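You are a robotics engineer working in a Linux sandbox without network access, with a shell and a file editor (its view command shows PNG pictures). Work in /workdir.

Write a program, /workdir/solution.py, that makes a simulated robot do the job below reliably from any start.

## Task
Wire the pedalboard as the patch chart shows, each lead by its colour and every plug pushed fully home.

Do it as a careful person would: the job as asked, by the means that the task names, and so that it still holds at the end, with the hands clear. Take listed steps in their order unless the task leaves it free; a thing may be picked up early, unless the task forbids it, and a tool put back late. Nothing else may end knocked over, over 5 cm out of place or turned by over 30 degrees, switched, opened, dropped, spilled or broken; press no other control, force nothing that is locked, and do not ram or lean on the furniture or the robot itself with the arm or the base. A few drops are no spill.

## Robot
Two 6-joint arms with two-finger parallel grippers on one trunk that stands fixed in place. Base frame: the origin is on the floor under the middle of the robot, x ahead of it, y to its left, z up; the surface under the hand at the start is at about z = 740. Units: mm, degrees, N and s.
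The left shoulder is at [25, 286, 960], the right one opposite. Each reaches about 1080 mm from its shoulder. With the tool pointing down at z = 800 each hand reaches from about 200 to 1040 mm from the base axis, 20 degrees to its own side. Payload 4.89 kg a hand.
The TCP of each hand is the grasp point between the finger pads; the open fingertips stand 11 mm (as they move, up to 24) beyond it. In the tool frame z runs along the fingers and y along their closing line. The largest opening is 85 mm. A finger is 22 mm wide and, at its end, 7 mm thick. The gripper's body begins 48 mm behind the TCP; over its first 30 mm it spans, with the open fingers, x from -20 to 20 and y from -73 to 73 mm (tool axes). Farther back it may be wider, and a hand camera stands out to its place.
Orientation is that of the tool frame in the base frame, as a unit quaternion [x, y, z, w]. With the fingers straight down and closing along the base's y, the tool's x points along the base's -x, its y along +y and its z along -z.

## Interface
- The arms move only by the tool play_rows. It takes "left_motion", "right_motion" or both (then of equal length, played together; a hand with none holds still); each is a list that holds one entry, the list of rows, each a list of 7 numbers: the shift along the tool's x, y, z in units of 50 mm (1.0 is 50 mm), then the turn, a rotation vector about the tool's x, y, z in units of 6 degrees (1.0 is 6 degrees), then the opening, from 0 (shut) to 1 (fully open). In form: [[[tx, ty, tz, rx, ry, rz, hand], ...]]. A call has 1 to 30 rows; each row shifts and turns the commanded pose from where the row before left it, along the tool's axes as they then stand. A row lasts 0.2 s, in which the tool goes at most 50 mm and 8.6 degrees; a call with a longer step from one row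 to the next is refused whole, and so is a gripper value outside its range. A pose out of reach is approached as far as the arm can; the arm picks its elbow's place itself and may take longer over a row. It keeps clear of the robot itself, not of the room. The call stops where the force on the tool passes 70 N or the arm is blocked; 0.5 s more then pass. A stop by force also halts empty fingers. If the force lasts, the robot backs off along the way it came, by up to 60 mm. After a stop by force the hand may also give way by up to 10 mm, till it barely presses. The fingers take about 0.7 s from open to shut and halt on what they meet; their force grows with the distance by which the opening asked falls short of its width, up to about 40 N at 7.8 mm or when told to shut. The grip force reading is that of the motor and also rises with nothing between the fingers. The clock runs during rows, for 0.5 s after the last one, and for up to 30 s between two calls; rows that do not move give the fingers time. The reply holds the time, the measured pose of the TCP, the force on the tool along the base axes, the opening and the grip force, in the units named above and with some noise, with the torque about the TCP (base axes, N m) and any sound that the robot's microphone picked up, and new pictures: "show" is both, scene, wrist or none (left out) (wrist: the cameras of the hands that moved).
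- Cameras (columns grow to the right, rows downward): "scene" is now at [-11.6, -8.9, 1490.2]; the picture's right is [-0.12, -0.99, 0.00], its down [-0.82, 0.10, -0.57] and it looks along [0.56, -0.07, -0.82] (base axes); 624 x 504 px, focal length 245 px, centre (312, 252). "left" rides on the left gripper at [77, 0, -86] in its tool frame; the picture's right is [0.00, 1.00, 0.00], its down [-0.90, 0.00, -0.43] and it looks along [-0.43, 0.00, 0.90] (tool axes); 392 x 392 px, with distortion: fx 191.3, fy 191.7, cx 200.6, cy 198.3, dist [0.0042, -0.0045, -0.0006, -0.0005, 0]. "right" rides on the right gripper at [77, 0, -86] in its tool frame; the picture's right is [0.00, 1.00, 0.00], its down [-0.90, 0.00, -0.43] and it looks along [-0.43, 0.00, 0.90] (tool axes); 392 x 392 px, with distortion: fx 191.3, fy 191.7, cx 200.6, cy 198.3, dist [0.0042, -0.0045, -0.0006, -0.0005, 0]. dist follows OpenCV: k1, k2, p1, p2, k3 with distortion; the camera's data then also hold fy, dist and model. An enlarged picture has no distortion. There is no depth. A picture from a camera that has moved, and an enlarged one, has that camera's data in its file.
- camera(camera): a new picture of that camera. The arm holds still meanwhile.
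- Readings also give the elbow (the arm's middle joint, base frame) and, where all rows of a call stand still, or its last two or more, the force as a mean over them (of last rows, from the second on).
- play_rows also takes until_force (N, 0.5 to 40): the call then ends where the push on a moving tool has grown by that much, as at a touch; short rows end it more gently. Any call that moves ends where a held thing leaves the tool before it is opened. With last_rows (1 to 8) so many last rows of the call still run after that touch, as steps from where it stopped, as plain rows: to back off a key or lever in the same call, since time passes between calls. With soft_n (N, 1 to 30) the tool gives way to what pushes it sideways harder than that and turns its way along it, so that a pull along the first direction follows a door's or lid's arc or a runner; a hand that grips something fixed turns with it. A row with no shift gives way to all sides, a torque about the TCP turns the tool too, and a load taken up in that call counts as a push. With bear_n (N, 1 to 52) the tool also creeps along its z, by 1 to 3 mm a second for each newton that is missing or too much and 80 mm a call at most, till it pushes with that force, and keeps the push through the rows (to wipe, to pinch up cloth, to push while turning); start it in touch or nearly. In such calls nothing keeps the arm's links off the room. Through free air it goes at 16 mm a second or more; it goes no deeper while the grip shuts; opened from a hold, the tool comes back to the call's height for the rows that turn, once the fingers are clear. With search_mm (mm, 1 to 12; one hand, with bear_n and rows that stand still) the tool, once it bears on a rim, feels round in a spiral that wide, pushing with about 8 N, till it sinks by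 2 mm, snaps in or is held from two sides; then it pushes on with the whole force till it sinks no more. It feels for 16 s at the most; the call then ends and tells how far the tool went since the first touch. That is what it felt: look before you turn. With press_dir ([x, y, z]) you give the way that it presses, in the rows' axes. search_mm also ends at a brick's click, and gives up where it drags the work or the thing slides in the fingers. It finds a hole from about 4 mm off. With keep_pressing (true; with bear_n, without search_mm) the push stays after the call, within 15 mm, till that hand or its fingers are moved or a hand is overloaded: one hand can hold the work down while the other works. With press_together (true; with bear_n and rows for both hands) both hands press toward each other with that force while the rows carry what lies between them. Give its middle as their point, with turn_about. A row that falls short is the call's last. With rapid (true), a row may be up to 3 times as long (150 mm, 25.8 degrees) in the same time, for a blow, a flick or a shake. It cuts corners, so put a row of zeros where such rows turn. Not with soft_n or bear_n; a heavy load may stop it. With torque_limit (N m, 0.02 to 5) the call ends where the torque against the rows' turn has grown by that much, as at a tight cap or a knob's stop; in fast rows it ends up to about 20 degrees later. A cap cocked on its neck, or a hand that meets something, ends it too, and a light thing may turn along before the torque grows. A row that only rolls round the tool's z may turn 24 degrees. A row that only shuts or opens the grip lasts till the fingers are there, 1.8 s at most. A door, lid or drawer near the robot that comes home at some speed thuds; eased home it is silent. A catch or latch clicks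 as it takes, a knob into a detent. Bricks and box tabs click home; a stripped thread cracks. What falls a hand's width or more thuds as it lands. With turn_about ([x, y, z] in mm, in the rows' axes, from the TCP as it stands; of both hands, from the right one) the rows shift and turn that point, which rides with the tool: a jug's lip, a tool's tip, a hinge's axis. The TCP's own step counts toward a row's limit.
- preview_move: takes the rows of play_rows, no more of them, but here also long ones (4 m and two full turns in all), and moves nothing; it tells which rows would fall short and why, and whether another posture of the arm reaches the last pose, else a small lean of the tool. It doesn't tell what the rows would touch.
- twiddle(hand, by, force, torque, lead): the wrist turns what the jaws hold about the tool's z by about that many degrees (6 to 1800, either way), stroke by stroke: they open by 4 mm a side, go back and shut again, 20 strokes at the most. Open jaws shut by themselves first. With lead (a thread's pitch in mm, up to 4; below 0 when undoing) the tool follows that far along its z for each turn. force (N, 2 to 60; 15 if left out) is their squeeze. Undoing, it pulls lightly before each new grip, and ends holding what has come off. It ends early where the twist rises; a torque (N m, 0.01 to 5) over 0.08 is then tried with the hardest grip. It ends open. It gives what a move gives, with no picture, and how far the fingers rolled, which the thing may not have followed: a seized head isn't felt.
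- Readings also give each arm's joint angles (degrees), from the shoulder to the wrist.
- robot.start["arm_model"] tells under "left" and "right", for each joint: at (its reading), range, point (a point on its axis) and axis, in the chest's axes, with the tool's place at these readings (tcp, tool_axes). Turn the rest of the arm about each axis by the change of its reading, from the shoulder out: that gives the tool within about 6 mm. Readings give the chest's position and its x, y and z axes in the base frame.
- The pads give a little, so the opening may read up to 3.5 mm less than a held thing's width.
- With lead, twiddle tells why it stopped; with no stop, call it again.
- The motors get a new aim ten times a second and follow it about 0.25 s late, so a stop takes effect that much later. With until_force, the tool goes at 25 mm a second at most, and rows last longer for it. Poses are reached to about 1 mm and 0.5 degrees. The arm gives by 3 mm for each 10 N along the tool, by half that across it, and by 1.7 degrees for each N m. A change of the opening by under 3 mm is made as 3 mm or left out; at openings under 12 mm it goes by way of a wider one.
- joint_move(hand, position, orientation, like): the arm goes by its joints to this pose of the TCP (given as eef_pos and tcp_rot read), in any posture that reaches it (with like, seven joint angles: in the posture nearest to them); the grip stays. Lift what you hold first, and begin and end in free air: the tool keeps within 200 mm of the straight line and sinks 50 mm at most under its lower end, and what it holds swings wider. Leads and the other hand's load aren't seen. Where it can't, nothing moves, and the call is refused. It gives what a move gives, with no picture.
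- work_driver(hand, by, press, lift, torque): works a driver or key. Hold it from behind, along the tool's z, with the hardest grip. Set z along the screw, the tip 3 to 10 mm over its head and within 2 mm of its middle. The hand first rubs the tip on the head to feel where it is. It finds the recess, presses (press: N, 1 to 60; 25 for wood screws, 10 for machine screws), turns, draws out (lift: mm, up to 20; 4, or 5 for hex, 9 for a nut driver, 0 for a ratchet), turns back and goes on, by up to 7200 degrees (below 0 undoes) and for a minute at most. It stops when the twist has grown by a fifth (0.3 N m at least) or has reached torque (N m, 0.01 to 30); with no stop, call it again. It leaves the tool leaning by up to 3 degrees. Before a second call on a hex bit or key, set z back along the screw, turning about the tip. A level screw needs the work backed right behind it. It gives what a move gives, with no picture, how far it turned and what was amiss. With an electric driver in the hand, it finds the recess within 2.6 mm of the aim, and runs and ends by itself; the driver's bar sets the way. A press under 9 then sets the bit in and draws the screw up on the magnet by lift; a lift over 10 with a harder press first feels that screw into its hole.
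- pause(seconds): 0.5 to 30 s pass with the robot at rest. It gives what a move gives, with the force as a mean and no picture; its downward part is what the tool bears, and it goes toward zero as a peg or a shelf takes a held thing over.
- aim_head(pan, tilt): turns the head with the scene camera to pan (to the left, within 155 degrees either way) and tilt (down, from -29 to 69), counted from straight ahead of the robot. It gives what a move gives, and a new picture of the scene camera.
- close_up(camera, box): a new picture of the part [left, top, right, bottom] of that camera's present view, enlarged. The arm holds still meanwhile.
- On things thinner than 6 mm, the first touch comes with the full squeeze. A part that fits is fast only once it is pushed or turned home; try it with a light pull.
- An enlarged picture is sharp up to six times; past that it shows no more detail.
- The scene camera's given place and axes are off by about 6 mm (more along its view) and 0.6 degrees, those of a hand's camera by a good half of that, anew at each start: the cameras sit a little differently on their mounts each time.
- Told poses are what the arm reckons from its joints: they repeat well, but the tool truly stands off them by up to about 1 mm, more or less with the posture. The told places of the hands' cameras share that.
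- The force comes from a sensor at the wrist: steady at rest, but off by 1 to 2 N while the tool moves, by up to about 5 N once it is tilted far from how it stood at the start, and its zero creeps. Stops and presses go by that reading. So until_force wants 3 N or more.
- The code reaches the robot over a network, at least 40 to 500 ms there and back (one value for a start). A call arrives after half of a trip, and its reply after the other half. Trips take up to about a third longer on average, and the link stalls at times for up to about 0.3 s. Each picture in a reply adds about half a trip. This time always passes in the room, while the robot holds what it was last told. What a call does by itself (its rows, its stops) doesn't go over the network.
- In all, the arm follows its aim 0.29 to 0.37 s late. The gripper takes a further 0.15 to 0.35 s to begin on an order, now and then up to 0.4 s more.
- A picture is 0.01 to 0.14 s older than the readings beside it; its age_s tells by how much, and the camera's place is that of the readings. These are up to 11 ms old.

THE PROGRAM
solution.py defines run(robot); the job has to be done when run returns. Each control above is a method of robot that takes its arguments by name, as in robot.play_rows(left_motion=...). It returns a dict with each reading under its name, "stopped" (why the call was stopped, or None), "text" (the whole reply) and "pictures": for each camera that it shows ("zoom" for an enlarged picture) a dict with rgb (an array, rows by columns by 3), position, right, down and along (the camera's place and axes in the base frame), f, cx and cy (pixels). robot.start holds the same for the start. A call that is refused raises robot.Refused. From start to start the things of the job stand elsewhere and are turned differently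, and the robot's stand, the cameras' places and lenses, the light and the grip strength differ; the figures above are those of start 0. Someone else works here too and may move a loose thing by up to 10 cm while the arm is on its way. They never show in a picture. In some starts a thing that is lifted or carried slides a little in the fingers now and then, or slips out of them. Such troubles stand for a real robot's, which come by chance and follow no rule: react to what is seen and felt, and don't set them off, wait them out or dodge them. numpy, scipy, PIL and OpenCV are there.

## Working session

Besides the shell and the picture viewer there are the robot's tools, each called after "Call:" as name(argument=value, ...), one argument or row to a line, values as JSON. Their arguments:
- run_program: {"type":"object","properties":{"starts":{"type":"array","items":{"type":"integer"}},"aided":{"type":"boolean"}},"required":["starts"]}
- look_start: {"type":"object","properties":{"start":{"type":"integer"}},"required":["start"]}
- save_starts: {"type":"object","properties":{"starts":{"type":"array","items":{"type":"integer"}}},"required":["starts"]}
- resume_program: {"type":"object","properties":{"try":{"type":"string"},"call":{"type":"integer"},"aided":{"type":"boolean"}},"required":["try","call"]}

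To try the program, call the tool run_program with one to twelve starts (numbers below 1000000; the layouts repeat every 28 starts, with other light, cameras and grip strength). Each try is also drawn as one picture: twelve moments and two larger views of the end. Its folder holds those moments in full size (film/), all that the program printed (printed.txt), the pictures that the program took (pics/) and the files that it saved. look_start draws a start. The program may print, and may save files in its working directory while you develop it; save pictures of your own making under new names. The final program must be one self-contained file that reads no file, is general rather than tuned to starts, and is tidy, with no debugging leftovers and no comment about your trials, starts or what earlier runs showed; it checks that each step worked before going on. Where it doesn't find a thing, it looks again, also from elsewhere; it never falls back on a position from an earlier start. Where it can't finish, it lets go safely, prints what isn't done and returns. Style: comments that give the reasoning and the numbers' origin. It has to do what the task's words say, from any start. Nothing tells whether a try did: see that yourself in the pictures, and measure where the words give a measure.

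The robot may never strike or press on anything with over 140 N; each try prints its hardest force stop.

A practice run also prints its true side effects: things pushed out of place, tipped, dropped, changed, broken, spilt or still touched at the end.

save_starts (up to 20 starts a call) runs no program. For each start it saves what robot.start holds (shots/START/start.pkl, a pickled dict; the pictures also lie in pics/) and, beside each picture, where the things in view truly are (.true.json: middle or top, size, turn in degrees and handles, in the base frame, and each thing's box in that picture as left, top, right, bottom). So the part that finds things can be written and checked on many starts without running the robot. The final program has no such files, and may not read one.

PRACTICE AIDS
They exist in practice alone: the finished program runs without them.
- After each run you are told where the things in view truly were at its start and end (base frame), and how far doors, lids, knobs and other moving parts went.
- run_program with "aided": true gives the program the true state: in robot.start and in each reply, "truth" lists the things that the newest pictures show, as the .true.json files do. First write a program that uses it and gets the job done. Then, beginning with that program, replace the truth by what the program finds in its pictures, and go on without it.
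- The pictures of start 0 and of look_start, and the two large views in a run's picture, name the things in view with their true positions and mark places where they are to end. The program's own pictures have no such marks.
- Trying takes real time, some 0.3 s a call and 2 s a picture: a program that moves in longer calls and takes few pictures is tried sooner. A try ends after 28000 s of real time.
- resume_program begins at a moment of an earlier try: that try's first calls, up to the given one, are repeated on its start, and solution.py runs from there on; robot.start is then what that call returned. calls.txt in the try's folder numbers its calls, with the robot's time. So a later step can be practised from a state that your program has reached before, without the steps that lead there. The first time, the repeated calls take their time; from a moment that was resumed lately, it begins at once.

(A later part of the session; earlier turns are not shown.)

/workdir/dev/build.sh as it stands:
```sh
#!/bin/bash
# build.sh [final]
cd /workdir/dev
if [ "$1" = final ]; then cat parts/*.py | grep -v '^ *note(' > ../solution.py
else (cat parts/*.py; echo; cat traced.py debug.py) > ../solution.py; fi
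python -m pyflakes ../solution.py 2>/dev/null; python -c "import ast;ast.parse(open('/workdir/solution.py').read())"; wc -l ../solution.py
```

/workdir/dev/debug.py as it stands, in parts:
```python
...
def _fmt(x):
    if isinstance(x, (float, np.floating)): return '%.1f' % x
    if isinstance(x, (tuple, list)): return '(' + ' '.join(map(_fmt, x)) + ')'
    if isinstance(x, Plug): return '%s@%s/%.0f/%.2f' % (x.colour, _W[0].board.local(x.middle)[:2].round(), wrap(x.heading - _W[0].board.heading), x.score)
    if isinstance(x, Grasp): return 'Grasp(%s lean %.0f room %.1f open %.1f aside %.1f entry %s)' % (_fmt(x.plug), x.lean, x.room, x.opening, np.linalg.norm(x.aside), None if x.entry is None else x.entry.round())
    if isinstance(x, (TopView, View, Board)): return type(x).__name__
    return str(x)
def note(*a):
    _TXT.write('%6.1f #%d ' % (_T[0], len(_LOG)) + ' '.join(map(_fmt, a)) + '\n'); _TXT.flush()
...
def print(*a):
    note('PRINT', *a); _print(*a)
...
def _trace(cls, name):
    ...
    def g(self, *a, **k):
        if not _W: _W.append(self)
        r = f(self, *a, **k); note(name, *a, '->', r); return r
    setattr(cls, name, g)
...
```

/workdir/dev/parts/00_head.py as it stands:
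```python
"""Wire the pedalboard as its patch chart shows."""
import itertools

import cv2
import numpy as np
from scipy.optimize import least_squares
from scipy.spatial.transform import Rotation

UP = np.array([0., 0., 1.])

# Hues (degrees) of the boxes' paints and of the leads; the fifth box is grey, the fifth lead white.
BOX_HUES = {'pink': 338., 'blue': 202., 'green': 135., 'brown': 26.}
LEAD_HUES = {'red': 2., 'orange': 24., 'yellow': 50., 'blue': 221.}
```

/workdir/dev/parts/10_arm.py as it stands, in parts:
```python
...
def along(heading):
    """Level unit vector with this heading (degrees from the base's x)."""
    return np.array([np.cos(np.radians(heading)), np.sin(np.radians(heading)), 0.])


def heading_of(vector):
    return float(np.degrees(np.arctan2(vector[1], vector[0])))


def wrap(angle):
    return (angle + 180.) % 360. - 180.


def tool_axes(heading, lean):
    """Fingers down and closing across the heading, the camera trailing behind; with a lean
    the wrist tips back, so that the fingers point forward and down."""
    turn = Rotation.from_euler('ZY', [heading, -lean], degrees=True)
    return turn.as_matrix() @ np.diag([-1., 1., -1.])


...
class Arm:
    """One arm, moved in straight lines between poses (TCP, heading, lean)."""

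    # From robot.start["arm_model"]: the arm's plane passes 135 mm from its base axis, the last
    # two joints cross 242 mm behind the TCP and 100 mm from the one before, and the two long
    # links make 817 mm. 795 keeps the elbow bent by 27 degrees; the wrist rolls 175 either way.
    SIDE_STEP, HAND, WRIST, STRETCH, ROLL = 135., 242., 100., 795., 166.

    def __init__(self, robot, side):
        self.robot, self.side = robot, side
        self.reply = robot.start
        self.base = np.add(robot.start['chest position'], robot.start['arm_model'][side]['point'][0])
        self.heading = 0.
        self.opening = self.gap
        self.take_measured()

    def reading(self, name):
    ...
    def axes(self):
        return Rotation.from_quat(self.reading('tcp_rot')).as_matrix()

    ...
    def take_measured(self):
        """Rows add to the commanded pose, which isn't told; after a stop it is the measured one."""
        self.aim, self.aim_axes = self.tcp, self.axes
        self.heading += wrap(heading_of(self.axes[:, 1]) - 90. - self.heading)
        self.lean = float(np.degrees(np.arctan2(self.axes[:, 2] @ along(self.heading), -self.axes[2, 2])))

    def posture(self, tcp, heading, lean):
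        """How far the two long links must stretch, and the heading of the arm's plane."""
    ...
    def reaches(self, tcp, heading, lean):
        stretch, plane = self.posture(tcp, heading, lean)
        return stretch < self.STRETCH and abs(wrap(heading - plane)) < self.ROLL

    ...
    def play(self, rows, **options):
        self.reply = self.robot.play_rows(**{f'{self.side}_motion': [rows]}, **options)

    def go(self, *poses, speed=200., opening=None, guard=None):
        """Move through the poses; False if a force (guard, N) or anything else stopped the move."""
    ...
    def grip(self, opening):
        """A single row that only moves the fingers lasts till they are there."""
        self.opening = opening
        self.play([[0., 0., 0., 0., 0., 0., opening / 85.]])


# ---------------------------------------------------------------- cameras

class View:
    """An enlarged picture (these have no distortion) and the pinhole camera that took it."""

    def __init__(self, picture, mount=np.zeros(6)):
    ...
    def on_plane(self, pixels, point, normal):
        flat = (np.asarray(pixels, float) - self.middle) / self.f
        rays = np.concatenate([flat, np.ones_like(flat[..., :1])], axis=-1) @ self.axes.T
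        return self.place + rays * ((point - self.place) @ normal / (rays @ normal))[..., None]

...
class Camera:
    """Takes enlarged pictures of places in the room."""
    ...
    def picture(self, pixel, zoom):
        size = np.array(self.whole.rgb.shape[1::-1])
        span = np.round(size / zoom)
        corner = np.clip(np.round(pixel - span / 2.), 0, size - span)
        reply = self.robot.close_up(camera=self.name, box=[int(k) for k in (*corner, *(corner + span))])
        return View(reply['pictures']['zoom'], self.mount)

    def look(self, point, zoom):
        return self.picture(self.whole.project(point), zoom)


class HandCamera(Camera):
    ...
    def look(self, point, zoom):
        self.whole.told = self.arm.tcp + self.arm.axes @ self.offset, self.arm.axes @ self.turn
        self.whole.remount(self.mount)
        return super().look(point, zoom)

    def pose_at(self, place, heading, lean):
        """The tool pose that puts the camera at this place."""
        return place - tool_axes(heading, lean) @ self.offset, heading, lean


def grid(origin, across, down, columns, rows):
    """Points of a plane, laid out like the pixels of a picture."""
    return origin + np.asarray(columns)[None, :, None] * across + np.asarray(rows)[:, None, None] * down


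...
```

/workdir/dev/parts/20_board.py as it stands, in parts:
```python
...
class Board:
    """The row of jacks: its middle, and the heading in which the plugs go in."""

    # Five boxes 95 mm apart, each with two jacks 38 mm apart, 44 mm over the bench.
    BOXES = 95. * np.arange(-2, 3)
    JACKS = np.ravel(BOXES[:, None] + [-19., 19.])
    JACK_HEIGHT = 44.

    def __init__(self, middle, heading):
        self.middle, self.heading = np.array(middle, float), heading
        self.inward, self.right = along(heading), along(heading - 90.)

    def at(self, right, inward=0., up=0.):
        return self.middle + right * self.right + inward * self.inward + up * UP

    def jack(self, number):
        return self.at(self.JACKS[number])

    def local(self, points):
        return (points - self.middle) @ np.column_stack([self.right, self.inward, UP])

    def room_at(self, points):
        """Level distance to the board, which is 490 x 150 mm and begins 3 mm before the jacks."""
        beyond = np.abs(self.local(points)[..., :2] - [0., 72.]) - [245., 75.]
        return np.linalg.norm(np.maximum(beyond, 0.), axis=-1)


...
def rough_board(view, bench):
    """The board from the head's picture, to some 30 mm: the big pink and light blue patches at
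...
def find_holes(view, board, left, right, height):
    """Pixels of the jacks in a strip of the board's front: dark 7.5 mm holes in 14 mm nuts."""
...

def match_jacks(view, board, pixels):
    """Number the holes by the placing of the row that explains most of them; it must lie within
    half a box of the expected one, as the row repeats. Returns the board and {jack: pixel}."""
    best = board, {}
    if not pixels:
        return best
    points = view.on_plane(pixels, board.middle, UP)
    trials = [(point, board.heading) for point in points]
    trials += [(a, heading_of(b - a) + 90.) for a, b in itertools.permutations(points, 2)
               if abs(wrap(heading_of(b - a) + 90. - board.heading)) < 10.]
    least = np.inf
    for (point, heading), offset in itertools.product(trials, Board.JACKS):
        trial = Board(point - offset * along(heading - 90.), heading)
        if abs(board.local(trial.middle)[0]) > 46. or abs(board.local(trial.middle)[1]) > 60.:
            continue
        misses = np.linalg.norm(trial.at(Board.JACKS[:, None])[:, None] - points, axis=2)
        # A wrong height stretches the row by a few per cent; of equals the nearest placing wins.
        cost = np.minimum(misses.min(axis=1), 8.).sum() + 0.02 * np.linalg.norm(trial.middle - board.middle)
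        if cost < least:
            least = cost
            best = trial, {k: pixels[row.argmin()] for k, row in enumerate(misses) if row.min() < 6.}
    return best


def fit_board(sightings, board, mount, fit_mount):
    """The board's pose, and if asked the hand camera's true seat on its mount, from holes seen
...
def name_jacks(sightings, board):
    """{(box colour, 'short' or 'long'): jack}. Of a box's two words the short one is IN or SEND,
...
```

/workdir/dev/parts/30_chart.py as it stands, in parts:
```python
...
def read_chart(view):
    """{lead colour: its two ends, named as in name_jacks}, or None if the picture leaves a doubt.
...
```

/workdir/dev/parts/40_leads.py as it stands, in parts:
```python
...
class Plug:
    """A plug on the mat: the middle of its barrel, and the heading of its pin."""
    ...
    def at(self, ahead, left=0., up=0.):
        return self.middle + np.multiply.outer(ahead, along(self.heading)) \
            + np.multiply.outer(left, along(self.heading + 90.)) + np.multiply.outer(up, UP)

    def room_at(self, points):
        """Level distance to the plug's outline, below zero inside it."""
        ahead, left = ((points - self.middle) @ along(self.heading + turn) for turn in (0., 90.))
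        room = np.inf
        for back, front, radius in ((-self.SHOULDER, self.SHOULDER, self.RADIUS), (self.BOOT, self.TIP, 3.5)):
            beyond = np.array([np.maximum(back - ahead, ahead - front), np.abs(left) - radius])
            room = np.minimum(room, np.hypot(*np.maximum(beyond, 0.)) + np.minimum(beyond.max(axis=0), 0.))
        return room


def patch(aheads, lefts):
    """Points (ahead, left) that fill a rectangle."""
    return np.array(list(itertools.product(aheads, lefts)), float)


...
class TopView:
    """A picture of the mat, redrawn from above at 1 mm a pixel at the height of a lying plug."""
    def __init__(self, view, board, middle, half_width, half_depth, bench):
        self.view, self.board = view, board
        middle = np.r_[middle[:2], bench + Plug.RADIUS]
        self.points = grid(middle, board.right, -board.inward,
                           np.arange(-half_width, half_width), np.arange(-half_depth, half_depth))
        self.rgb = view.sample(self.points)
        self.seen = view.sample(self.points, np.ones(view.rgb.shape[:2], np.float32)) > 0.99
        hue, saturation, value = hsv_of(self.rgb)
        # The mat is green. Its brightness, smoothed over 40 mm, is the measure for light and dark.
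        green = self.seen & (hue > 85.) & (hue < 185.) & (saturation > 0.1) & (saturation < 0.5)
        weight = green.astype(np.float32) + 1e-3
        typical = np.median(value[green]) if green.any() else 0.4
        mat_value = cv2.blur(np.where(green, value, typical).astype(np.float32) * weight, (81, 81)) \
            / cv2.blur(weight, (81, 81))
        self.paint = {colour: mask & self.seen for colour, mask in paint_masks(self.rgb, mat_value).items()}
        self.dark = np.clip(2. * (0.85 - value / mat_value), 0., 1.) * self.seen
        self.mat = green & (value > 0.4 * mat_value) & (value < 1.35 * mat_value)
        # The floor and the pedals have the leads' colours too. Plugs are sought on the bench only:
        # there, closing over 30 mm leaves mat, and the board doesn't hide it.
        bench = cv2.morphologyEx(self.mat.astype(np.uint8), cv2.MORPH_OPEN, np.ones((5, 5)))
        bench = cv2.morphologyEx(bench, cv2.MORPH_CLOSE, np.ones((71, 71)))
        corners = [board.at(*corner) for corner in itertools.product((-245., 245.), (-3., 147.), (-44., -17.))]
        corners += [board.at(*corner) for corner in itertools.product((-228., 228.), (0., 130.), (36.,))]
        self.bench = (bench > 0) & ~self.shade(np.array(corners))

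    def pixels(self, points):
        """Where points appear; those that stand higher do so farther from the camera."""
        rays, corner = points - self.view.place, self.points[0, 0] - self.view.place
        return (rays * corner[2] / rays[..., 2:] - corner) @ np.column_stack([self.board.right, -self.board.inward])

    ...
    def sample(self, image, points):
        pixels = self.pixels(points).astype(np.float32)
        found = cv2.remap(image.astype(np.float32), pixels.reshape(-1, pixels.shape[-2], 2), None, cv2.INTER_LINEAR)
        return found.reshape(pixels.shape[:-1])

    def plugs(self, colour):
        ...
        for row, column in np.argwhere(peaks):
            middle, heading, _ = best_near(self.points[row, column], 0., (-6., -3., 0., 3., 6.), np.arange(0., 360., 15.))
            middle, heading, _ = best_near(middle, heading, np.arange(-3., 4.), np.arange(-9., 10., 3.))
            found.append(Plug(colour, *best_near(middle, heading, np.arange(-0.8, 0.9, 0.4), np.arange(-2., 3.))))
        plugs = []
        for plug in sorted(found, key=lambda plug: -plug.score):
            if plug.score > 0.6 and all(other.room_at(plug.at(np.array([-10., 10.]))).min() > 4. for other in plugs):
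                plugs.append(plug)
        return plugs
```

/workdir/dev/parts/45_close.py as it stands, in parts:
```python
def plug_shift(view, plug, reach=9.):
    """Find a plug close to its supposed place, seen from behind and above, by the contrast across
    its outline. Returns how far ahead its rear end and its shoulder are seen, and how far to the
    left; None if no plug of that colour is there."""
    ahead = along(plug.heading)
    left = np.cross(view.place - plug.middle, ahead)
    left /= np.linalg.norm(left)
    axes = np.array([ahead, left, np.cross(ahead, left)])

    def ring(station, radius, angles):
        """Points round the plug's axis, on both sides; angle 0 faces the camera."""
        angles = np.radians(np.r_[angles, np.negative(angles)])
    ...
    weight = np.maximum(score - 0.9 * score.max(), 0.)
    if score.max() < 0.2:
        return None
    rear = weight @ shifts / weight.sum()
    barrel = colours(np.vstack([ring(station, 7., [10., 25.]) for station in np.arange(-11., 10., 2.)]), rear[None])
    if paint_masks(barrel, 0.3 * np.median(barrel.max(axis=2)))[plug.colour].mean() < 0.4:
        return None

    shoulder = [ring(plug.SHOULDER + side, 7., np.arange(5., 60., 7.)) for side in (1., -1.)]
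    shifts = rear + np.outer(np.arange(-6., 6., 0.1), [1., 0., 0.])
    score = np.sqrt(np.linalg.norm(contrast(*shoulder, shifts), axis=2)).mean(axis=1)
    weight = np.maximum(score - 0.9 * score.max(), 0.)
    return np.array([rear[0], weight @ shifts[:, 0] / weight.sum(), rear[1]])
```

```bash
cd /workdir/dev; mkdir -p old && cp -r parts old/parts_v1
python - <<'EOF'
import re
def sub(f,a,b):
    s=open(f).read(); assert s.count(a)==1,(f,a,s.count(a)); open(f,'w').write(s.replace(a,b))
sub('parts/00_head.py','import itertools\n','import itertools\nimport re\n')
A='parts/10_arm.py'
sub(A,"795 keeps the elbow bent by 27 degrees","800 keeps the elbow bent by 23 degrees")
sub(A,"242., 100., 795., 166.","242., 100., 800., 166.")
sub(A,"        self.opening = self.gap\n","        self.opening = self.gap\n        self.snapped = False\n")
sub(A,"[rows]}, **options)\n","[rows]}, **options)\n        self.snapped |= bool(re.search('heard:.*snap', self.reply['text']))\n")
sub(A,"""        self.play([[0., 0., 0., 0., 0., 0., opening / 85.]])
""","""        self.play([[0., 0., 0., 0., 0., 0., opening / 85.]])

    def search(self, direction):
        \"\"\"Feel round for a hole, pressing this way.\"\"\"
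        self.play([[0., 0., 0., 0., 0., 0., self.opening / 85.]] * 3, bear_n=14., search_mm=7.,
                  press_dir=(self.aim_axes.T @ direction).tolist())
        self.take_measured()
""")
B='parts/20_board.py'
sub(B,'''    def room_at(self, points):
        """Level distance to the board, which is 490 x 150 mm and begins 3 mm before the jacks."""
        beyond = np.abs(self.local(points)[..., :2] - [0., 72.]) - [245., 75.]
        return np.linalg.norm(np.maximum(beyond, 0.), axis=-1)
''','''    def clearance(self, points, plugged):
        """Least distance of the points to the board, its pedals and the plugs in these jacks."""
        parts = [(middle, half, 0.) for middle, half in self.BLOCKS]
        parts += [((self.JACKS[jack], -17., 0.), (0., 17., 0.), 7.) for jack in plugged]
        points = self.local(points)
        return min(np.linalg.norm(np.maximum(np.abs(points - middle) - half, 0.), axis=-1).min() - radius
                   for middle, half, radius in parts)

    def front_in(self, view):
        """How the board's front looks in a view; the product of two is their correlation."""
        front = view.sample(grid(self.middle, self.right, UP, np.arange(-260., 260., 2.), np.arange(-50., 24., 2.)))
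        front = cv2.GaussianBlur(front, (0, 0), 1.5).ravel()
        return (front - front.mean()) / np.linalg.norm(front - front.mean())
''')
sub(B,'''    JACK_HEIGHT = 44.
''','''    JACK_HEIGHT = 44.
    # Middle and half size (right, inward, up) of the board itself and of the pedals with their knobs.
    BLOCKS = np.array([[(0., 72., -30.5), (245., 75., 13.5)], [(0., 66., 0.), (227., 66., 36.)]])
''')
sub(B,'''def match_jacks(view, board, pixels):
    """Number the holes by the placing of the row that explains most of them; it must lie within
    half a box of the expected one, as the row repeats. Returns the board and {jack: pixel}."""''',
'''def match_jacks(view, board, pixels, jacks):
    """Number the holes by the placing of these jacks that explains most of them; it must lie within
    half a box of the expected one, as the row repeats. Returns the board and {jack: pixel}."""''')
sub(B,"itertools.product(trials, Board.JACKS)","itertools.product(trials, Board.JACKS[jacks])")
sub(B,"trial.at(Board.JACKS[:, None])[:, None]","trial.at(Board.JACKS[jacks, None])[:, None]")
sub(B,"for k, row in enumerate(misses) if","for k, row in zip(jacks, misses) if")
L='parts/40_leads.py'
sub(L,'''        corners = [board.at(*corner) for corner in itertools.product((-245., 245.), (-3., 147.), (-44., -17.))]
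        corners += [board.at(*corner) for corner in itertools.product((-228., 228.), (0., 130.), (36.,))]
''','''        corners = [board.at(*(middle + half * signs))
                   for middle, half in Board.BLOCKS for signs in itertools.product((-1., 1.), repeat=3)]
''')
sub(L,'''def patch(aheads''','''class Stretch(Plug):
    """A short stretch of a cable, which can be taken like a thin plug."""

    RADIUS, SHOULDER = 3., 15.


def patch(aheads''')
sub(L,'''        return plugs
''','''        return plugs

    def cable(self, plug):
        """The plug's cable for up to 150 mm, a stretch every 5 mm. Looking 20 mm ahead bridges
        the places where another cable lies over it."""
        paint = cv2.GaussianBlur(self.paint[plug.colour].astype(np.float32), (0, 0), 1.5)
        point, heading, stretches = plug.at(plug.BOOT), plug.heading, []
        turns, aheads = np.arange(-30., 31., 5.), np.arange(4., 21., 4.)
        for _ in range(30):
            lines = point - aheads[:, None] * np.array([along(heading + turn) for turn in turns])[:, None]
            scores = self.sample(paint, lines) @ (1. / aheads) / np.sum(1. / aheads) - 0.003 * np.abs(turns)
            if scores.max() < 0.1:
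                break
            heading += turns[scores.argmax()]
            point = point - 5. * along(heading)
            stretches.append(Stretch(plug.colour, point + (Stretch.RADIUS - plug.RADIUS) * UP, heading))
        return stretches
''')
C='parts/45_close.py'
s=open(C).read()
s=s[:s.index("\n    shoulder = [ring")]+"    return rear[:2]\n"
s=s.replace('''its outline. Returns how far ahead its rear end and its shoulder are seen, and how far to the
    left; None if no plug of that colour is there."""''','''its boot's outline. Returns how far ahead and to the left it is seen; None if no plug of that
    colour is there."""''')
open(C,'w').write(s)
EOF
cat > parts/50_grasp.py <<'EOF'


# ---------------------------------------------------------------- planning a grasp

# A finger is 22 mm wide and 7 mm thick at its end. Nearly shut, the fingers touch the bench when
# the TCP is 24.7 mm over it.
FINGER_WIDTH, FINGER_END, FINGER_REACH = 22., 7., 24.7
# Higher up they thicken into the knuckles: heights over the tips, and the thickness there.
FINGER_PROFILE = (0., 10., 14., 25., 50., 70.), (7., 7., 13., 14., 32., 42.)


def tool_pose(tips, heading, lean):
    """The tool's pose that has the middle of the fingertips at this point."""
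    return tips - FINGER_REACH * tool_axes(heading, lean)[:, 2], heading, lean


def tips_on(plug, lean):
    """Where the fingertips take a lying plug: their lowest corner 1 mm over the mat, and their
    front 4 mm behind the barrel's shoulder, which is to go right up to the jack."""
    cosine, sine = np.cos(np.radians(lean)), np.sin(np.radians(lean))
    return plug.at(plug.SHOULDER - 4. - FINGER_WIDTH / 2. * cosine, 0., 1. + FINGER_WIDTH / 2. * sine - plug.RADIUS)


def hand_points(tips, heading, lean, sideways, heights):
    """Points of the hand, across the fingers' width, at these distances from the fingertips."""
    x, y, z = tool_axes(heading, lean).T
    spots = np.array(list(itertools.product(np.linspace(-0.5, 0.5, 7) * FINGER_WIDTH, sideways, heights)))
    return tips + spots @ np.array([x, y, -z])


def hand_outline(tips, heading, lean, opening):
    """Points that fill the lowest 70 mm of the hand; the rest passes over the pedals."""
    x, y, z = tool_axes(heading, lean).T
    spots = np.array(list(itertools.product((-12., 0., 12.), np.linspace(-1., 1., 13), np.arange(0., 71., 5.))))
    spots[:, 1] *= opening / 2. + np.interp(spots[:, 2], *FINGER_PROFILE)
    return tips + spots @ np.array([x, y, -z])


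def room_around(mask):
    """Distance from the mask in pixels, below zero inside it."""
    outside, inside = (cv2.distanceTransform(part.astype(np.uint8), cv2.DIST_L2, 5) for part in (~mask, mask))
    return np.minimum(np.where(mask, 0.5 - inside, outside - 0.5), 1000.)


class Clutter:
    """What is in the fingers' way round a plug and its cable: things on the mat, and the cables of
    plugged leads (the raised colours), which arch over it."""

    def __init__(self, top, plug, neighbours, raised, plugged):
        self.top, self.plug, self.plugged = top, plug, plugged
        self.cable = top.cable(plug)
        line = top.pixels(np.array([plug.middle] + [stretch.middle for stretch in self.cable]))
        own = cv2.polylines(np.zeros(top.seen.shape, np.uint8), [np.round(line).astype(np.int32)], False, 1, 9) > 0
        own |= plug.room_at(top.points) < 2.5
        # Pins mirror the mat, so other plugs count by their outlines rather than by their looks.
        others = np.min([np.full(own.shape, np.inf)] + [other.room_at(top.points) for other in neighbours], axis=0)
        cables = {colour: paint & ~(own & (colour == plug.colour)) & (others > 2.5) for colour, paint in top.paint.items()}
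        self.arch_room = room_around(np.any([np.zeros_like(own)] + [cables[colour] for colour in raised], axis=0))
        things = cv2.morphologyEx((~top.mat & ~own & (others > 2.5)).astype(np.uint8), cv2.MORPH_OPEN, np.ones((3, 3)))
        self.room = np.minimum(room_around((things > 0) & (self.arch_room > 3.)), others)
        over_pin = np.vstack([plug.at(np.arange(16., 45., 3.), 0., up) for up in np.arange(0., 41., 5.)])
        self.pin_covered = top.sample(np.any(list(cables.values()), axis=0), over_pin).max() > 0.5


class Grasp:
    """How to get the fingers down on both sides of a plug, or of a stretch of its cable.

    An arching cable that is caught between the fingers would be carried along. So where one is
    near, the fingers come down shut beside it, slide to just over the barrel, and push it away as
    they open."""

    def __init__(self, clutter, thing, lean):
        self.thing, self.lean = thing, lean
        self.tips = tips_on(thing, lean)
        top, heading = clutter.top, thing.heading
        faces, self.room = [], np.inf
        for side in (1., -1.):
            # 5 mm beside the barrel is plenty; with less room the finger goes into the middle of it.
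            plays = np.arange(5., -1.6, -0.5)
            rooms = [min(play, top.sample(clutter.room, hand_points(
                self.tips, heading, lean, side * (thing.RADIUS + play + np.linspace(0., FINGER_END, 4)), [4.])).min())
                for play in plays]
            faces.append(thing.RADIUS + plays[np.argmax(rooms)])
            self.room = min(self.room, max(rooms))
        # Under 12 mm the gripper would go by way of a wider opening.
        self.opening, self.aside = max(sum(faces), 12.), (faces[0] - faces[1]) / 2. * along(heading + 90.)

        def arch_room(shift, half_width):
            sideways, heights = np.linspace(-half_width, half_width, 13), np.arange(12., 55., 7.)
            return top.sample(clutter.arch_room, hand_points(self.tips + shift, heading, lean, sideways, heights)).min()

        self.entry = None
        if arch_room(self.aside, self.opening / 2. + FINGER_END) < 3.:
            shifts = [thing.at(ahead, left) - thing.middle
                      for ahead, left in itertools.product(np.arange(-30., 31., 6.), np.arange(-30., 31., 2.))]
            shifts.sort(key=lambda shift: 0.05 * np.linalg.norm(shift) - min(arch_room(shift, FINGER_END), 4.))
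            shut = hand_outline(self.tips + 16. * UP, heading, lean, 0.)
            self.entry = next((shift for shift in shifts if top.board.clearance(shut + shift, clutter.plugged) > 3.), None)
EOF
cat > parts/60_job.py <<'EOF'


# ---------------------------------------------------------------- the job

class Setback(Exception):
    """A step didn't work; the hand lets go, and the job goes on from a new look."""


class Stuck(Exception):
    """The job can't go on."""


class Wiring:
    """Finds the jacks, reads the chart, and plugs the leads in with the right hand."""

    # A plug snaps home with its pin 29 mm deep. On the way it takes 16 N, at which the arm gives
    # by 4.5 mm; the board begins to slide at about 25 N.
    HOME, GIVE = 29., 4.5
    # Places (right, inward, up) of the hand's camera from which the mat is searched.
    VIEWPOINTS = (0., -178., 336.), (-190., -130., 280.), (220., -130., 280.), (0., -290., 300.)

    def __init__(self, robot):
        self.robot = robot
        self.arm = Arm(robot, 'right')
        self.head, self.eye = Camera(robot, 'scene'), HandCamera(robot, self.arm)
        self.bench = 740.       # as the task says; feel_bench measures it
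        self.board = None
        self.front = None       # how the board looked in the last survey; None if it must be sought
        self.top = None         # the last survey
        self.names = None       # (box colour, length of the word): jack
        self.wanted = {}        # jack: colour of its lead
        self.plugged = set()
        self.pressed = []       # the jack of each plug that was pressed a further time
        self.tries = []         # the colour of each try that didn't end with a plug in a jack
        self.hold = None        # of a held plug: its colour, and the fingertips' place on it

    # ---- moving

    def feel(self, *poses, guard, speed=200., what):
        if not self.arm.go(*poses, guard=guard, speed=speed):
            raise Setback(f'stopped {what}')

    def travel(self, tcp, heading, lean, **options):
        """Go to a pose high over the bench, or as near to it as the arm reaches."""
        while self.arm.posture(tcp, heading, lean)[0] > self.arm.STRETCH:
            tcp = tcp - 10. * along(heading_of(tcp - self.arm.base))
        if not self.arm.go((tcp, heading, lean), **options):
            raise Setback('stopped on the way')

    def park(self):
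        """Out of the head's view of the bench."""
        self.travel(np.array([400., -430., 1080.]), 0., 0.)

    def rise(self):
        """Draw the fingers out along their length, till their tips are well over the pedals."""
        pointing = self.arm.aim_axes[:, 2]
        way = (self.bench + 120. - self.arm.aim[2]) / pointing[2] - FINGER_REACH
        if way < 0.:
            self.arm.shift(way * pointing, speed=120.)

    def lower(self):
        """Bring the fingertips down to the mat, or onto what lies there."""
        corner = FINGER_WIDTH / 2. * np.sin(np.radians(self.arm.lean))
        self.arm.shift((self.bench + 1. + corner - self.tips()[2]) * UP, guard=4.)

    def tips(self):
        return self.arm.tcp + FINGER_REACH * self.arm.axes[:, 2]

    # ---- the board and the chart

    def find_board_roughly(self):
        self.park()
        for pan, tilt, zoom in ((3., 40., 1.7), (3., 40., 1.), (25., 45., 1.3), (-20., 45., 1.3), (0., 55., 1.)):
            self.head.whole = View(self.robot.aim_head(pan=pan, tilt=tilt)['pictures']['scene'])
            board = rough_board(self.head.picture(self.head.whole.middle, zoom), self.bench)
            if board is not None:
                return board
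        raise Stuck('the pedalboard was not found')

    def sight_jacks(self, board, jacks, right, turn, slope, distance, lean):
        """Look at the row of jacks from a place given by its bearing from a point of the row."""
        target, heading = board.at(right), board.heading + turn
        back = np.sin(np.radians(slope)) * UP - np.cos(np.radians(slope)) * along(heading)
        self.travel(*self.eye.pose_at(target + distance * back, heading, lean))
        view = self.eye.look(target, 1.9)
        board, holes = match_jacks(view, board, find_holes(view, board, -290., 290., 45.), jacks)
        return board, (view, holes)

    def measure_board(self):
        """Find the open jacks, and the first time read their names. Seen from well different sides,
        the same holes also tell how the hand's camera truly sits on its mount."""
        jacks = [jack for jack in range(len(Board.JACKS)) if jack not in self.plugged]
        for higher in (0., 8., -6.):
            board, sightings = self.find_board_roughly(), []
            self.travel(board.at(0., -180., 260.), board.heading, 0.)
            for right, turn, slope, distance, lean in ((-110., 0., 45., 290., 20.), (110., 0., 45., 290., 20.),
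                                                       (60., 35., 55., 230., 10.), (-60., -35., 55., 230., 10.),
                                                       (0., 0., 30., 260., 40.)):
                board, sighting = self.sight_jacks(board, jacks, right, turn, slope + higher, distance, lean)
                sightings.append(sighting)
            if 2 * len({jack for _, holes in sightings for jack in holes}) <= len(jacks):
                continue
            board, mount, miss = fit_board(sightings, board, self.eye.mount, self.names is None)
            if miss < 0.6:
                self.names = self.names or name_jacks(sightings, board)
                if self.names:
                    self.board, self.eye.mount = board, mount
                    return
        raise Stuck('the jacks were not all found and named')

    def read_patch(self):
        """The chart stands behind the board. Two pictures of it must read alike."""
        self.park()
        readings = []
        for up, right, zoom in itertools.product((165., 230., 100.), (-30., 80., -140.), (4., 3.2)):
            chart = read_chart(self.head.look(self.board.at(right, 260., up), zoom))
            if chart is not None:
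                wanted = {int(self.names[end]): colour for colour, ends in chart.items() for end in ends}
                if wanted in readings:
                    self.wanted = wanted
                    return
                readings.append(wanted)
        raise Stuck('the patch chart could not be read')

    def look_down(self, viewpoint):
        self.travel(*self.eye.pose_at(self.board.at(*viewpoint), self.board.heading, 0.), opening=24.)
        view = self.eye.picture(self.eye.whole.middle, 1.)
        return TopView(view, self.board, self.board.at(0., -120.), 420, 260, self.bench)

    def survey(self):
        """Look at the whole mat, and see that the board is still where it was."""
        if self.front is not None:
            self.top = self.look_down(self.VIEWPOINTS[0])
            note('likeness', 100. * (self.front @ self.board.front_in(self.top.view)))
        if self.front is None or self.front @ self.board.front_in(self.top.view) < 0.85:
            self.measure_board()
            self.top = self.look_down(self.VIEWPOINTS[0])
        self.front = self.board.front_in(self.top.view)

    def feel_bench(self):
        """The plugs are taken 1 mm over the mat, so its height is felt, on its barest spot."""
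        right, inward, _ = np.moveaxis(self.board.local(self.top.points), -1, 0)
        room = room_around(~self.top.mat) * (np.abs(right) < 200.) * (inward < -70.)
        spot = self.top.points[np.unravel_index(room.argmax(), room.shape)] - Plug.RADIUS * UP
        self.travel(*tool_pose(spot + 100. * UP, self.board.heading, 0.), opening=14.)
        self.feel(tool_pose(spot + 10. * UP, self.board.heading, 0.), guard=4., what='over the bare mat')
        if self.arm.go(tool_pose(spot - 12. * UP, self.board.heading, 0.), speed=4., guard=3.):
            raise Stuck('the bench was not felt where it was seen')
        self.bench = self.tips()[2]
        self.rise()

    # ---- choosing

    def open_jacks(self, colour):
        return [jack for jack in sorted(self.wanted) if self.wanted[jack] == colour and jack not in self.plugged]

    def socket(self, jack):
        """The mouth of a jack. Its height is counted from the bench as felt, like that of the plugs."""
        return np.r_[self.board.jack(jack)[:2], self.bench + Board.JACK_HEIGHT]

    def seated(self, jack, out=0.):
        """The plug of this jack, standing out of it by so much."""
        return Plug(self.wanted[jack], self.socket(jack) - (Plug.SHOULDER + out) * self.board.inward, self.board.heading)

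    def loose_plugs(self, top):
        """The plugs on the mat, best first; those that are in their jacks may show over it too."""
        plugs = []
        for colour in top.paint:
            if self.open_jacks(colour):
                seated = [top.pixels(self.seated(jack).middle) for jack in self.plugged if self.wanted[jack] == colour]
                plugs += [plug for plug in top.plugs(colour) if all(
                    np.linalg.norm(top.pixels(plug.middle) - pixel) > 14. for pixel in seated)]
        return self.best_of(plugs)

    def best_of(self, plugs):
        """Of these sightings, the best for as many different plugs as are still loose."""
        kept = []
        for plug in sorted(plugs, key=lambda plug: -plug.score):
            mates = [other for other in kept if other.colour == plug.colour]
            if len(mates) < len(self.open_jacks(plug.colour)) and all(other.room_at(plug.middle) > 4. for other in mates):
                kept.append(plug)
        return kept

    def find_plugs(self):
        """Where a plug is hidden or doubtful (a clear one scores 0.8 or more), look from elsewhere."""
        plugs = self.loose_plugs(self.top)
        for viewpoint in self.VIEWPOINTS[1:]:
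            if sum(plug.score > 0.78 for plug in plugs) < len(self.wanted) - len(self.plugged):
                plugs = self.best_of(plugs + self.loose_plugs(self.look_down(viewpoint)))
        if not plugs:
            raise Setback('no loose plug is to be seen')
        return plugs

    def choose(self, plugs):
        """The next (plug, jack). A lead is finished before the next is begun, unless it keeps
        failing. Leads with short ways go first, so that the long ones are laid over the rest."""
        jobs = []
        for plug in plugs:
            jacks = self.open_jacks(plug.colour)
            mate = next((other for other in plugs if other.colour == plug.colour and other is not plug), plug)
            way = max(np.linalg.norm((plug.middle + mate.middle) / 2. - self.board.jack(jack)) for jack in jacks)
            right, mate_right = (self.board.local(other.middle)[0] for other in (plug, mate))
            for jack in jacks:
                # The cable is stiff. The other plug stays put if it lies about half the cable's
                # 380 mm from this jack; nearer it is shoved against the board, farther it is towed.
                span = np.linalg.norm(mate.middle - self.board.jack(jack))
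                cost = max(180. - span, 1.5 * (span - 180.))
                # The cable curls if the plug is carried across the other one, less so if that
                # happens after it is plugged.
                cost += 250. * ((right - mate_right) * (Board.JACKS[jack] - mate_right) < 0.)
                cost += 60. * ((right < mate_right) != (jack == jacks[0]))
                cost += 300. * (self.lean_for(plug, jack) is None)
                jobs.append(((self.tries.count(plug.colour) // 4, len(jacks), round(way), cost), plug, jack))
        return min(jobs, key=lambda job: job[0])[1:]

    def lean_for(self, thing, jack=None):
        """The least lean with which the arm reaches the thing (and its jack), and the hand keeps
        off the board and the plugs in it; None if there is none."""
        rooms = {}
        for lean in np.arange(0., 26., 2.5):
            tips = tips_on(thing, lean)
            places = [(tips, thing.heading), (tips + 85. * UP, thing.heading)]
            if jack is not None:
                places.append((tips_on(self.seated(jack, -8.), lean), self.board.heading))
            if all(self.arm.reaches(*tool_pose(place, heading, lean)) for place, heading in places):
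                outline = hand_outline(tips, thing.heading, lean, 2. * thing.RADIUS + 10.)
                rooms[lean] = min(self.board.clearance(outline, self.plugged), 5.)
        return max(rooms, key=rooms.get) if rooms and max(rooms.values()) > 2. else None

    def free_spot(self, plug):
        """Where to lay this plug: on bare mat, in easy reach, and not far from where it is."""
        room = room_around(~self.top.mat)
        ends = [self.board.jack(jack) for jack in self.plugged if self.wanted[jack] == plug.colour]

        def merit(spot):
            way = np.linalg.norm((spot.middle - plug.middle)[:2])
            taut = max([0.] + [np.linalg.norm(spot.middle - end) - 260. for end in ends])
            bare = self.top.sample(room, spot.at(np.array([-24., -12., 0., 12., 26., 40.]))) + [8., 0., 0., 0., 8., 8.]
            return min(bare.min(), 22.) - 0.06 * abs(way - 40.) - 0.3 * taut

        spots = [Plug(plug.colour, np.r_[self.board.at(right, inward)[:2], self.bench + Plug.RADIUS], self.board.heading)
                 for right in np.arange(-240., 281., 8.) for inward in np.arange(-190., -89., 10.)]
        return next(spot for spot in sorted(spots, key=merit, reverse=True)
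                    if self.arm.reaches(*tool_pose(tips_on(spot, 0.) + 85. * UP, spot.heading, 0.)))

    # ---- taking a plug

    def clutter_round(self, plug, top):
        """Find the plug again in a closer view, and what lies round it."""
        plugs = self.loose_plugs(top)
        own = [other for other in plugs if other.colour == plug.colour]
        if not own:
            raise Setback('it is no longer where it was')
        plug = min(own, key=lambda other: np.linalg.norm(other.middle - plug.middle))
        plugs.remove(plug)
        return Clutter(top, plug, plugs, {self.wanted[jack] for jack in self.plugged}, self.plugged)

    def look_closely(self, plug, jack):
        """Look at the plug from where the hand will come down."""
        for _ in range(3):
            lean = self.lean_for(plug, jack)
            tcp, heading, lean = tool_pose(tips_on(plug, lean or 0.), self.board.heading if lean is None else plug.heading, lean or 0.)
            self.travel(tcp - 150. * tool_axes(heading, lean)[:, 2], heading, lean, opening=24.)
            view = self.eye.look(plug.at(-15.), 1.8)
            clutter = self.clutter_round(plug, TopView(view, self.board, plug.middle, 110, 110, self.bench))
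            before, plug = plug, clutter.plug
            if np.linalg.norm(plug.middle - before.middle) < 10. and abs(wrap(plug.heading - before.heading)) < 15.:
                return clutter
        raise Setback('it shows in another place each time')

    def take(self, grasp):
        """Bring the fingers down and shut them."""
        arm, heading = self.arm, grasp.thing.heading
        back = -tool_axes(heading, grasp.lean)[:, 2]

        def pose(shift, over):
            return tool_pose(grasp.tips + shift + over * back / back[2], heading, grasp.lean)

        if grasp.entry is None:
            self.travel(*pose(grasp.aside, 85.), opening=grasp.opening)
            self.feel(pose(grasp.aside, 18.), guard=5., what='over the plug')
        else:
            self.travel(*pose(grasp.entry, 85.), opening=0.)
            self.feel(pose(grasp.entry, 17.), pose(grasp.aside, 17.), guard=8., what='between the cables')
            arm.grip(grasp.opening)
        self.feel(pose(grasp.aside, 0.), speed=10., guard=5., what='beside the plug')
        if np.linalg.norm(grasp.aside) > 1.:
            arm.go(pose(0., 0.), speed=15.)
        arm.grip(0.)

    def begin_hold(self, plug):
        """The fingers have shut on this plug, if they stand a barrel's width apart."""
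        if abs(self.arm.gap - 13.7) > 1.6:
            raise Setback(f'the fingers shut to {self.arm.gap} mm')
        offset = self.tips() - plug.middle
        self.hold = plug.colour, offset @ along(self.arm.heading), offset[2]

    def held_plug(self):
        colour, ahead, up = self.hold
        return Plug(colour, self.tips() - ahead * along(self.arm.heading) - up * UP, self.arm.heading)

    def holding(self, plug):
        """The tool's pose that has the held plug lie like this one."""
        return tool_pose(plug.at(self.hold[1], 0., self.hold[2]), plug.heading, self.arm.lean)

    def check_hold(self):
        """See where the plug sits between the fingers. Returns the view, and how far to the left it is."""
        held = self.held_plug()
        view = self.eye.look(held.at(15.), 2.8)
        shift = plug_shift(view, held)
        note('in hand', shift, self.hold)
        if shift is None:
            raise Setback('no plug is seen between the fingers')
        self.hold = held.colour, self.hold[1] - shift[0], self.hold[2]
        return view, shift[1]

    def way_out(self, pin_covered):
        """The poses that lift the held plug over the pedals' height. It is first drawn back from
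        the board, from under a seated plug, or from under a cable that lies over its pin."""
        held, arm = self.held_plug(), self.arm
        body = np.vstack([hand_outline(self.tips(), arm.heading, arm.lean, arm.gap), held.at(np.arange(-24., 43., 6.))])

        def merit(back):
            room = min(self.board.clearance(body + held.at(-back, 0., up) - held.middle, self.plugged)
                       for up in np.arange(0., 81., 5.))
            return min(room, 7.) + 2. * (pin_covered and back > 30.) - 0.02 * back

        start = arm.aim - max(np.arange(0., 61., 12.), key=merit) * along(held.heading)
        return [(start + up * UP, arm.heading, arm.lean) for up in (3., 80.)]

    # ---- plugging it in

    def line_up(self, jack):
        """With the pin just before the jack, see both in one picture, so that the camera's errors
        cancel. The board creeps a little with each push, and is corrected by what is seen."""
        view, left = self.check_hold()
        near = Board(self.socket(jack), self.board.heading)
        holes = [near.local(view.on_plane(pixel, near.middle, UP)) for pixel in find_holes(view, near, -16., 16., 18.)]
        if not holes:
            self.front = None if self.tries.count(self.wanted[jack]) % 2 else self.front
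            raise Setback('the jack is not to be seen')
        right, inward, _ = min(holes, key=np.linalg.norm)
        note('jack', jack, 'seen', right, inward)
        self.board = Board(self.board.at(right, inward), self.board.heading)
        place = self.seated(jack, self.HOME + 4.)
        self.arm.go(self.holding(Plug(place.colour, place.at(0., -left), place.heading)), speed=30.)

    def depth(self, jack):
        """How deep the held plug's pin is in the jack."""
        return (self.held_plug().at(Plug.TIP) - self.socket(jack)) @ self.board.inward

    def push(self, jack, depth, guard, speed=8.):
        """Push the pin straight in, toward this depth, and ease off. False if the force stopped it."""
        arm, inward = self.arm, self.board.inward
        reached = arm.shift((depth - self.depth(jack)) * inward, speed=speed, guard=guard)
        note('push', depth, reached, 'snapped', arm.snapped, 'depth', self.depth(jack), 'force', -arm.force @ inward)
        if reached:
            arm.shift((arm.tcp - arm.aim) @ inward * inward, speed=20.)
        return reached

    def push_home(self, jack):
        """Push till the plug snaps in: as far as it should take, and then farther and harder."""
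        for beyond, guard in ((self.GIVE, 24.), (12., 32.)):
            if not self.arm.snapped:
                self.push(jack, self.HOME + beyond, guard)

    def release(self):
        self.hold = None
        self.arm.grip(25.)
        self.rise()

    def plug_in(self, plug, jack):
        tries = self.tries.count(plug.colour)
        clutter = self.look_closely(plug, jack)
        plug = clutter.plug
        lean = self.lean_for(plug, jack)
        grasp = None if lean is None else Grasp(clutter, plug, lean)
        note('grasp', grasp, 'covered', clutter.pin_covered)
        # A finger may part two plugs that lie close; if not, the plug is moved to a better place.
        if grasp is None or grasp.room < (0. if tries else -2.) or tries % 3 == 2:
            self.drag_out(plug)
            return
        self.take(grasp)
        self.begin_hold(plug)
        self.check_hold()
        # The cable may drag others along, which takes up to 7 N; after a snag it may take more.
        over, before = self.seated(jack, self.HOME + 25.), self.seated(jack, self.HOME + 12.)
        over.middle += 43. * UP
        self.feel(*self.way_out(clutter.pin_covered), self.holding(over), self.holding(before),
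                  guard=7. + 2. * min(tries, 3), what='with the plug in hand')
        self.line_up(jack)
        self.arm.snapped = False
        if not self.push(jack, 9., guard=8., speed=6.):
            self.arm.search(self.board.inward)
            note('search', self.depth(jack), self.arm.reply['stopped'])
            if self.depth(jack) < 6.:
                raise Setback('the pin did not find the hole')
        self.push_home(jack)
        if not self.arm.snapped and (self.depth(jack) < 15. or self.arm.gap < 10.):
            raise Setback('it did not go in')
        self.plugged.add(jack)
        self.tries = [colour for colour in self.tries if colour != plug.colour]
        self.release()
        if not self.arm.snapped:
            self.press_again(jack)

    def press_again(self, jack):
        """Take a plug that stands in its jack afresh, well behind its shoulder, and push it home."""
        self.pressed.append(jack)
        plug = self.seated(jack, 10.)
        lean = next((lean for lean in np.arange(5., 31., 5.) if self.arm.reaches(
            *tool_pose(tips_on(plug, lean) + 20. * self.board.inward + 50. * UP, plug.heading, lean))), 30.)
        self.travel(*tool_pose(tips_on(plug, lean) + 70. * UP, plug.heading, lean), opening=24.)
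        shift = plug_shift(self.eye.look(plug.middle, 3.), plug, 16.)
        note('press', jack, shift)
        plug = self.seated(jack, 2. if shift is None else 10. - shift[0])
        self.feel(tool_pose(tips_on(plug, lean) - 3. * self.board.inward, plug.heading, lean), guard=5., what='over the jack')
        self.arm.grip(0.)
        if self.arm.gap < 3.:
            self.plugged.remove(jack)
        self.begin_hold(plug)
        self.arm.snapped = False
        self.push_home(jack)
        self.release()

    def standing_out(self):
        """The jacks whose plugs aren't seen in line with the rest; home, they are within 1 mm."""
        self.travel(*self.eye.pose_at(self.board.at(0., -130., 280.), self.board.heading, 0.), opening=85.)
        seen = {}
        for box, right in enumerate(Board.BOXES):
            view = self.eye.look(self.board.at(right, -22.), 4.)
            for jack in (2 * box, 2 * box + 1):
                shift = plug_shift(view, self.seated(jack, 3.))
                if shift is not None:
                    seen[jack] = shift[0]
        if 2 * len(seen) <= len(self.wanted):
            raise Stuck('the plugs could not be checked')
        slope = np.median([(seen[a] - seen[b]) / (Board.JACKS[a] - Board.JACKS[b]) for a, b in itertools.combinations(seen, 2)])
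        level = {jack: ahead - slope * Board.JACKS[jack] for jack, ahead in seen.items()}
        line = np.median(list(level.values()))
        note('check', line - 3., [line - level.get(jack, -99.) for jack in sorted(self.wanted)])
        return [jack for jack in sorted(self.wanted) if line - level.get(jack, -np.inf) > 1.2]

    # ---- setbacks

    def drag_out(self, plug):
        """Tow a plug that can't be taken where it lies to a free spot, by its cable."""
        board, arm = self.board, self.arm
        middle = plug.at(-70.)
        self.travel(*self.eye.pose_at(middle + 300. * UP - 30. * board.inward, board.heading, 0.))
        clutter = self.clutter_round(plug, TopView(self.eye.look(middle, 1.5), board, middle, 160, 160, self.bench))
        plug, grasps = clutter.plug, {}
        # The fingers need 15 mm of bare cable behind the boot.
        for number, stretch in list(enumerate(clutter.cable, 1))[2::2]:
            lean = self.lean_for(stretch)
            if lean is not None:
                grasps[5. * number - plug.BOOT] = Grasp(clutter, stretch, lean)
        if not grasps:
            raise Setback('neither the plug nor its cable can be reached')
        length = max(grasps, key=lambda length: min(grasps[length].room, 4.) - 0.02 * length
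                     - 0.15 * grasps[length].lean - (grasps[length].entry is not None))
        spot = self.free_spot(plug)
        note('drag', plug, length, grasps[length], 'to', spot)
        self.take(grasps[length])
        if arm.gap < 1.:
            raise Setback('the fingers missed the cable')
        arm.go((arm.aim - 35. * along(arm.heading) + 12. * UP, arm.heading, arm.lean),
               tool_pose(spot.at(-length, 0., 15.), spot.heading, 0.), guard=7.)
        self.lower()
        self.release()

    def let_go(self):
        """Lay a held plug down on a free spot, and lift the hand clear."""
        arm = self.arm
        if self.hold is not None and arm.gap > 10.:
            # Straight back first, out of the jack and away from the row.
            arm.shift(-np.clip(self.board.local(self.held_plug().middle)[1] + 80., 0., 70.) * self.board.inward, guard=25.)
            spot = self.free_spot(self.held_plug())
            note('lay down', spot)
            spot.middle += 70. * UP
            arm.go(self.holding(spot), guard=7.)
            self.lower()
        if arm.opening == 0. and arm.gap > 0.5:
            arm.grip(max(arm.gap + 10., 12.))
        self.hold = None
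        self.rise()

    # ---- the whole

    def step(self):
        """Do the next thing that the job needs; True when there is none."""
        if self.wanted and len(self.plugged) == len(self.wanted):
            faults = self.standing_out()
            if any(self.pressed.count(jack) >= 2 for jack in faults):
                raise Stuck('a plug is not seen fully home, though it was pressed twice')
            for jack in faults:
                self.press_again(jack)
            return not faults
        self.survey()
        if not self.wanted:
            self.feel_bench()
            self.read_patch()
            return False
        plug, jack = self.choose(self.find_plugs())
        try:
            self.plug_in(plug, jack)
        finally:
            if jack not in self.plugged:
                self.tries.append(plug.colour)
        return False

    def work(self):
        # The left hand isn't needed, and leaves the head's view of the bench.
        Arm(self.robot, 'left').go((np.array([330., 430., 1080.]), 0., 0.))
        # The job takes 12 steps if all goes well.
        for _ in range(MAX_STEPS):
            try:
                if self.step():
                    return
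            except Setback as setback:
                print(f'Setback: {setback}.')
                self.let_go()
        raise Stuck('too many setbacks')


MAX_STEPS = 26


def run(robot):
    wiring = Wiring(robot)
    try:
        wiring.work()
        print('All leads are plugged as the chart shows, and seen fully home.')
    except (Stuck, robot.Refused) as reason:
        wiring.let_go()
        missing = [colour for jack, colour in wiring.wanted.items() if jack not in wiring.plugged]
        print(f'Not done: {reason}. Plugs left out: {(", ".join(missing) or "none") if wiring.wanted else "all"}.')
EOF
cat > traced.py <<'EOF'
TRACED = ['measure_board','feel_bench','find_plugs','choose']
EOF
python - <<'EOF'
s=open('/workdir/dev/debug.py').read()
s=s.replace("_fmt(x.plug), x.lean","_fmt(x.thing), x.lean")
s=s.replace("r = f(self, *a, **k); note(name, *a, '->', r); return r","r = f(self, *a, **k); note(name, '->', r); return r")
open('/workdir/dev/debug.py','w').write(s)
EOF
./build.sh; cat runs/009_start0/calls.txt | head -3; python -c "
import json;print(json.load(open('/workdir/shots/0/pics/'+sorted(__import__('os').listdir('/workdir/shots/0/pics'))[2])))" | cut -c1-600; ls /workdir/shots/0 /workdir/shots/0/pics; cat reach.py | head -30
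```

```text
1355 ../solution.py
1 3.1 s play_rows
2 5.4 s play_rows
3 6.7 s aim_head
{'time_s': 0.0, 'things': [{'name': 'red patch lead', 'centre': [476.0, -45.0, 745.0], 'corners': [[403.0, -57.0, 746.0], [416.0, -89.0, 743.0], [566.0, -28.0, 747.0], [547.0, 9.0, 748.0]], 'top_z': 748.0, 'box': [51, -6, 131, 116]}, {'name': 'red patch plug', 'centre': [574.0, 25.0, 747.0], 'size': [14.0, 14.0, 66.0], 'yaw': -61.0, 'tilt': 88, 'foot_top_z': [738.0, 756.0], 'box': [128, 103, 153, 138]}, {'name': 'red patch plug', 'centre': [594.0, -15.0, 747.0], 'size': [14.0, 14.0, 66.0], 'yaw': -66.0, 'tilt': 90, 'foot_top_z': [739.0, 755.0], 'box': [110, 115, 133, 150]}, {'name': 'yellow pa
/workdir/shots/0:
pics
start.pkl

/workdir/shots/0/pics:
000_left.json
000_left.png
000_left.true.json
000_right.json
000_right.png
000_right.true.json
000_scene.json
000_scene.png
000_scene.true.json
import pickle, json, numpy as np
from scipy.spatial.transform import Rotation as Rot
def Rof(psi,th):
    return Rot.from_euler('ZY',[psi,-th],degrees=True).as_matrix()@np.diag([-1.,1,-1])
def arm(side,p,R):
    s=1 if side=='left' else -1
    base=np.array([60,420.*s,960]); W=p-242*R[:,2]-base
    az=np.arctan2(W[1],W[0])+s*np.arcsin(135/np.hypot(*W[:2]))
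    n=np.array([-np.sin(az),np.cos(az),0]); a5=np.cross(R[:,2],n); a5/=np.linalg.norm(a5)
    X=W-100*a5; X-=n*(X@n)
    roll=np.degrees(np.arctan2(a5@R[:,1],-a5@R[:,0]))
    return np.linalg.norm(X),roll,np.degrees(az)
if __name__=='__main__':
    print(arm('right',np.array([644.8,-55.3,839.4]),Rof(44,0)),'expect q1 20.6 roll -23.5', 2*np.sqrt(425*392)*np.cos(np.radians(88.1/2)))
    print(arm('left',np.array([644.7,-54.8,939.8]),Rof(44,0)),'28.9 72.9')
    print(arm('right',np.array([788,84,740.])-200*np.array([.719,.695,0])+[0,0,110],Rof(44,25)),'16.8 -24.9', np.sqrt(425**2+392**2+2*425*392*np.cos(np.radians(107.1))))
    for s in range(28):
        th={}
        for c in ('scene','left','right'):
            for t in json.load(open(f'shots/{s}/pics/000_{c}.true.json'))['things']: th[(t['name'],tuple(t['centre']))]=t
        pl=[np.array(t['centre']) for t in th.values() if 'plug' in t['name']]
        line=f'{s} n={len(pl)} far pick R '+' '.join(f"{max(arm('right',p+[-8,-8,18],Rof(45,t))[0] for p in pl):.0f}" for t in (0,15,25))
        pb=[t for t in th.values() if t['name']=='pedalboard']
        if pb:
            c=np.array(pb[0]['centre']); a=np.radians(pb[0]['yaw']); u=np.array([np.cos(a),np.sin(a),0]); v=np.array([-np.sin(a),np.cos(a),0])
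            for uu in (-209,209):
                for side in ('left','right'):
                    line+=f' | {uu} {side[0]} '+' '.join(f"{arm(side,c+uu*u-82*v+[0,0,3.6]-18*Rof(pb[0]['yaw']+90,t)[:,2],Rof(pb[0]['yaw']+90,t))[0]:.0f}" for t in (0,15,25))
        print(line, len(th))
```

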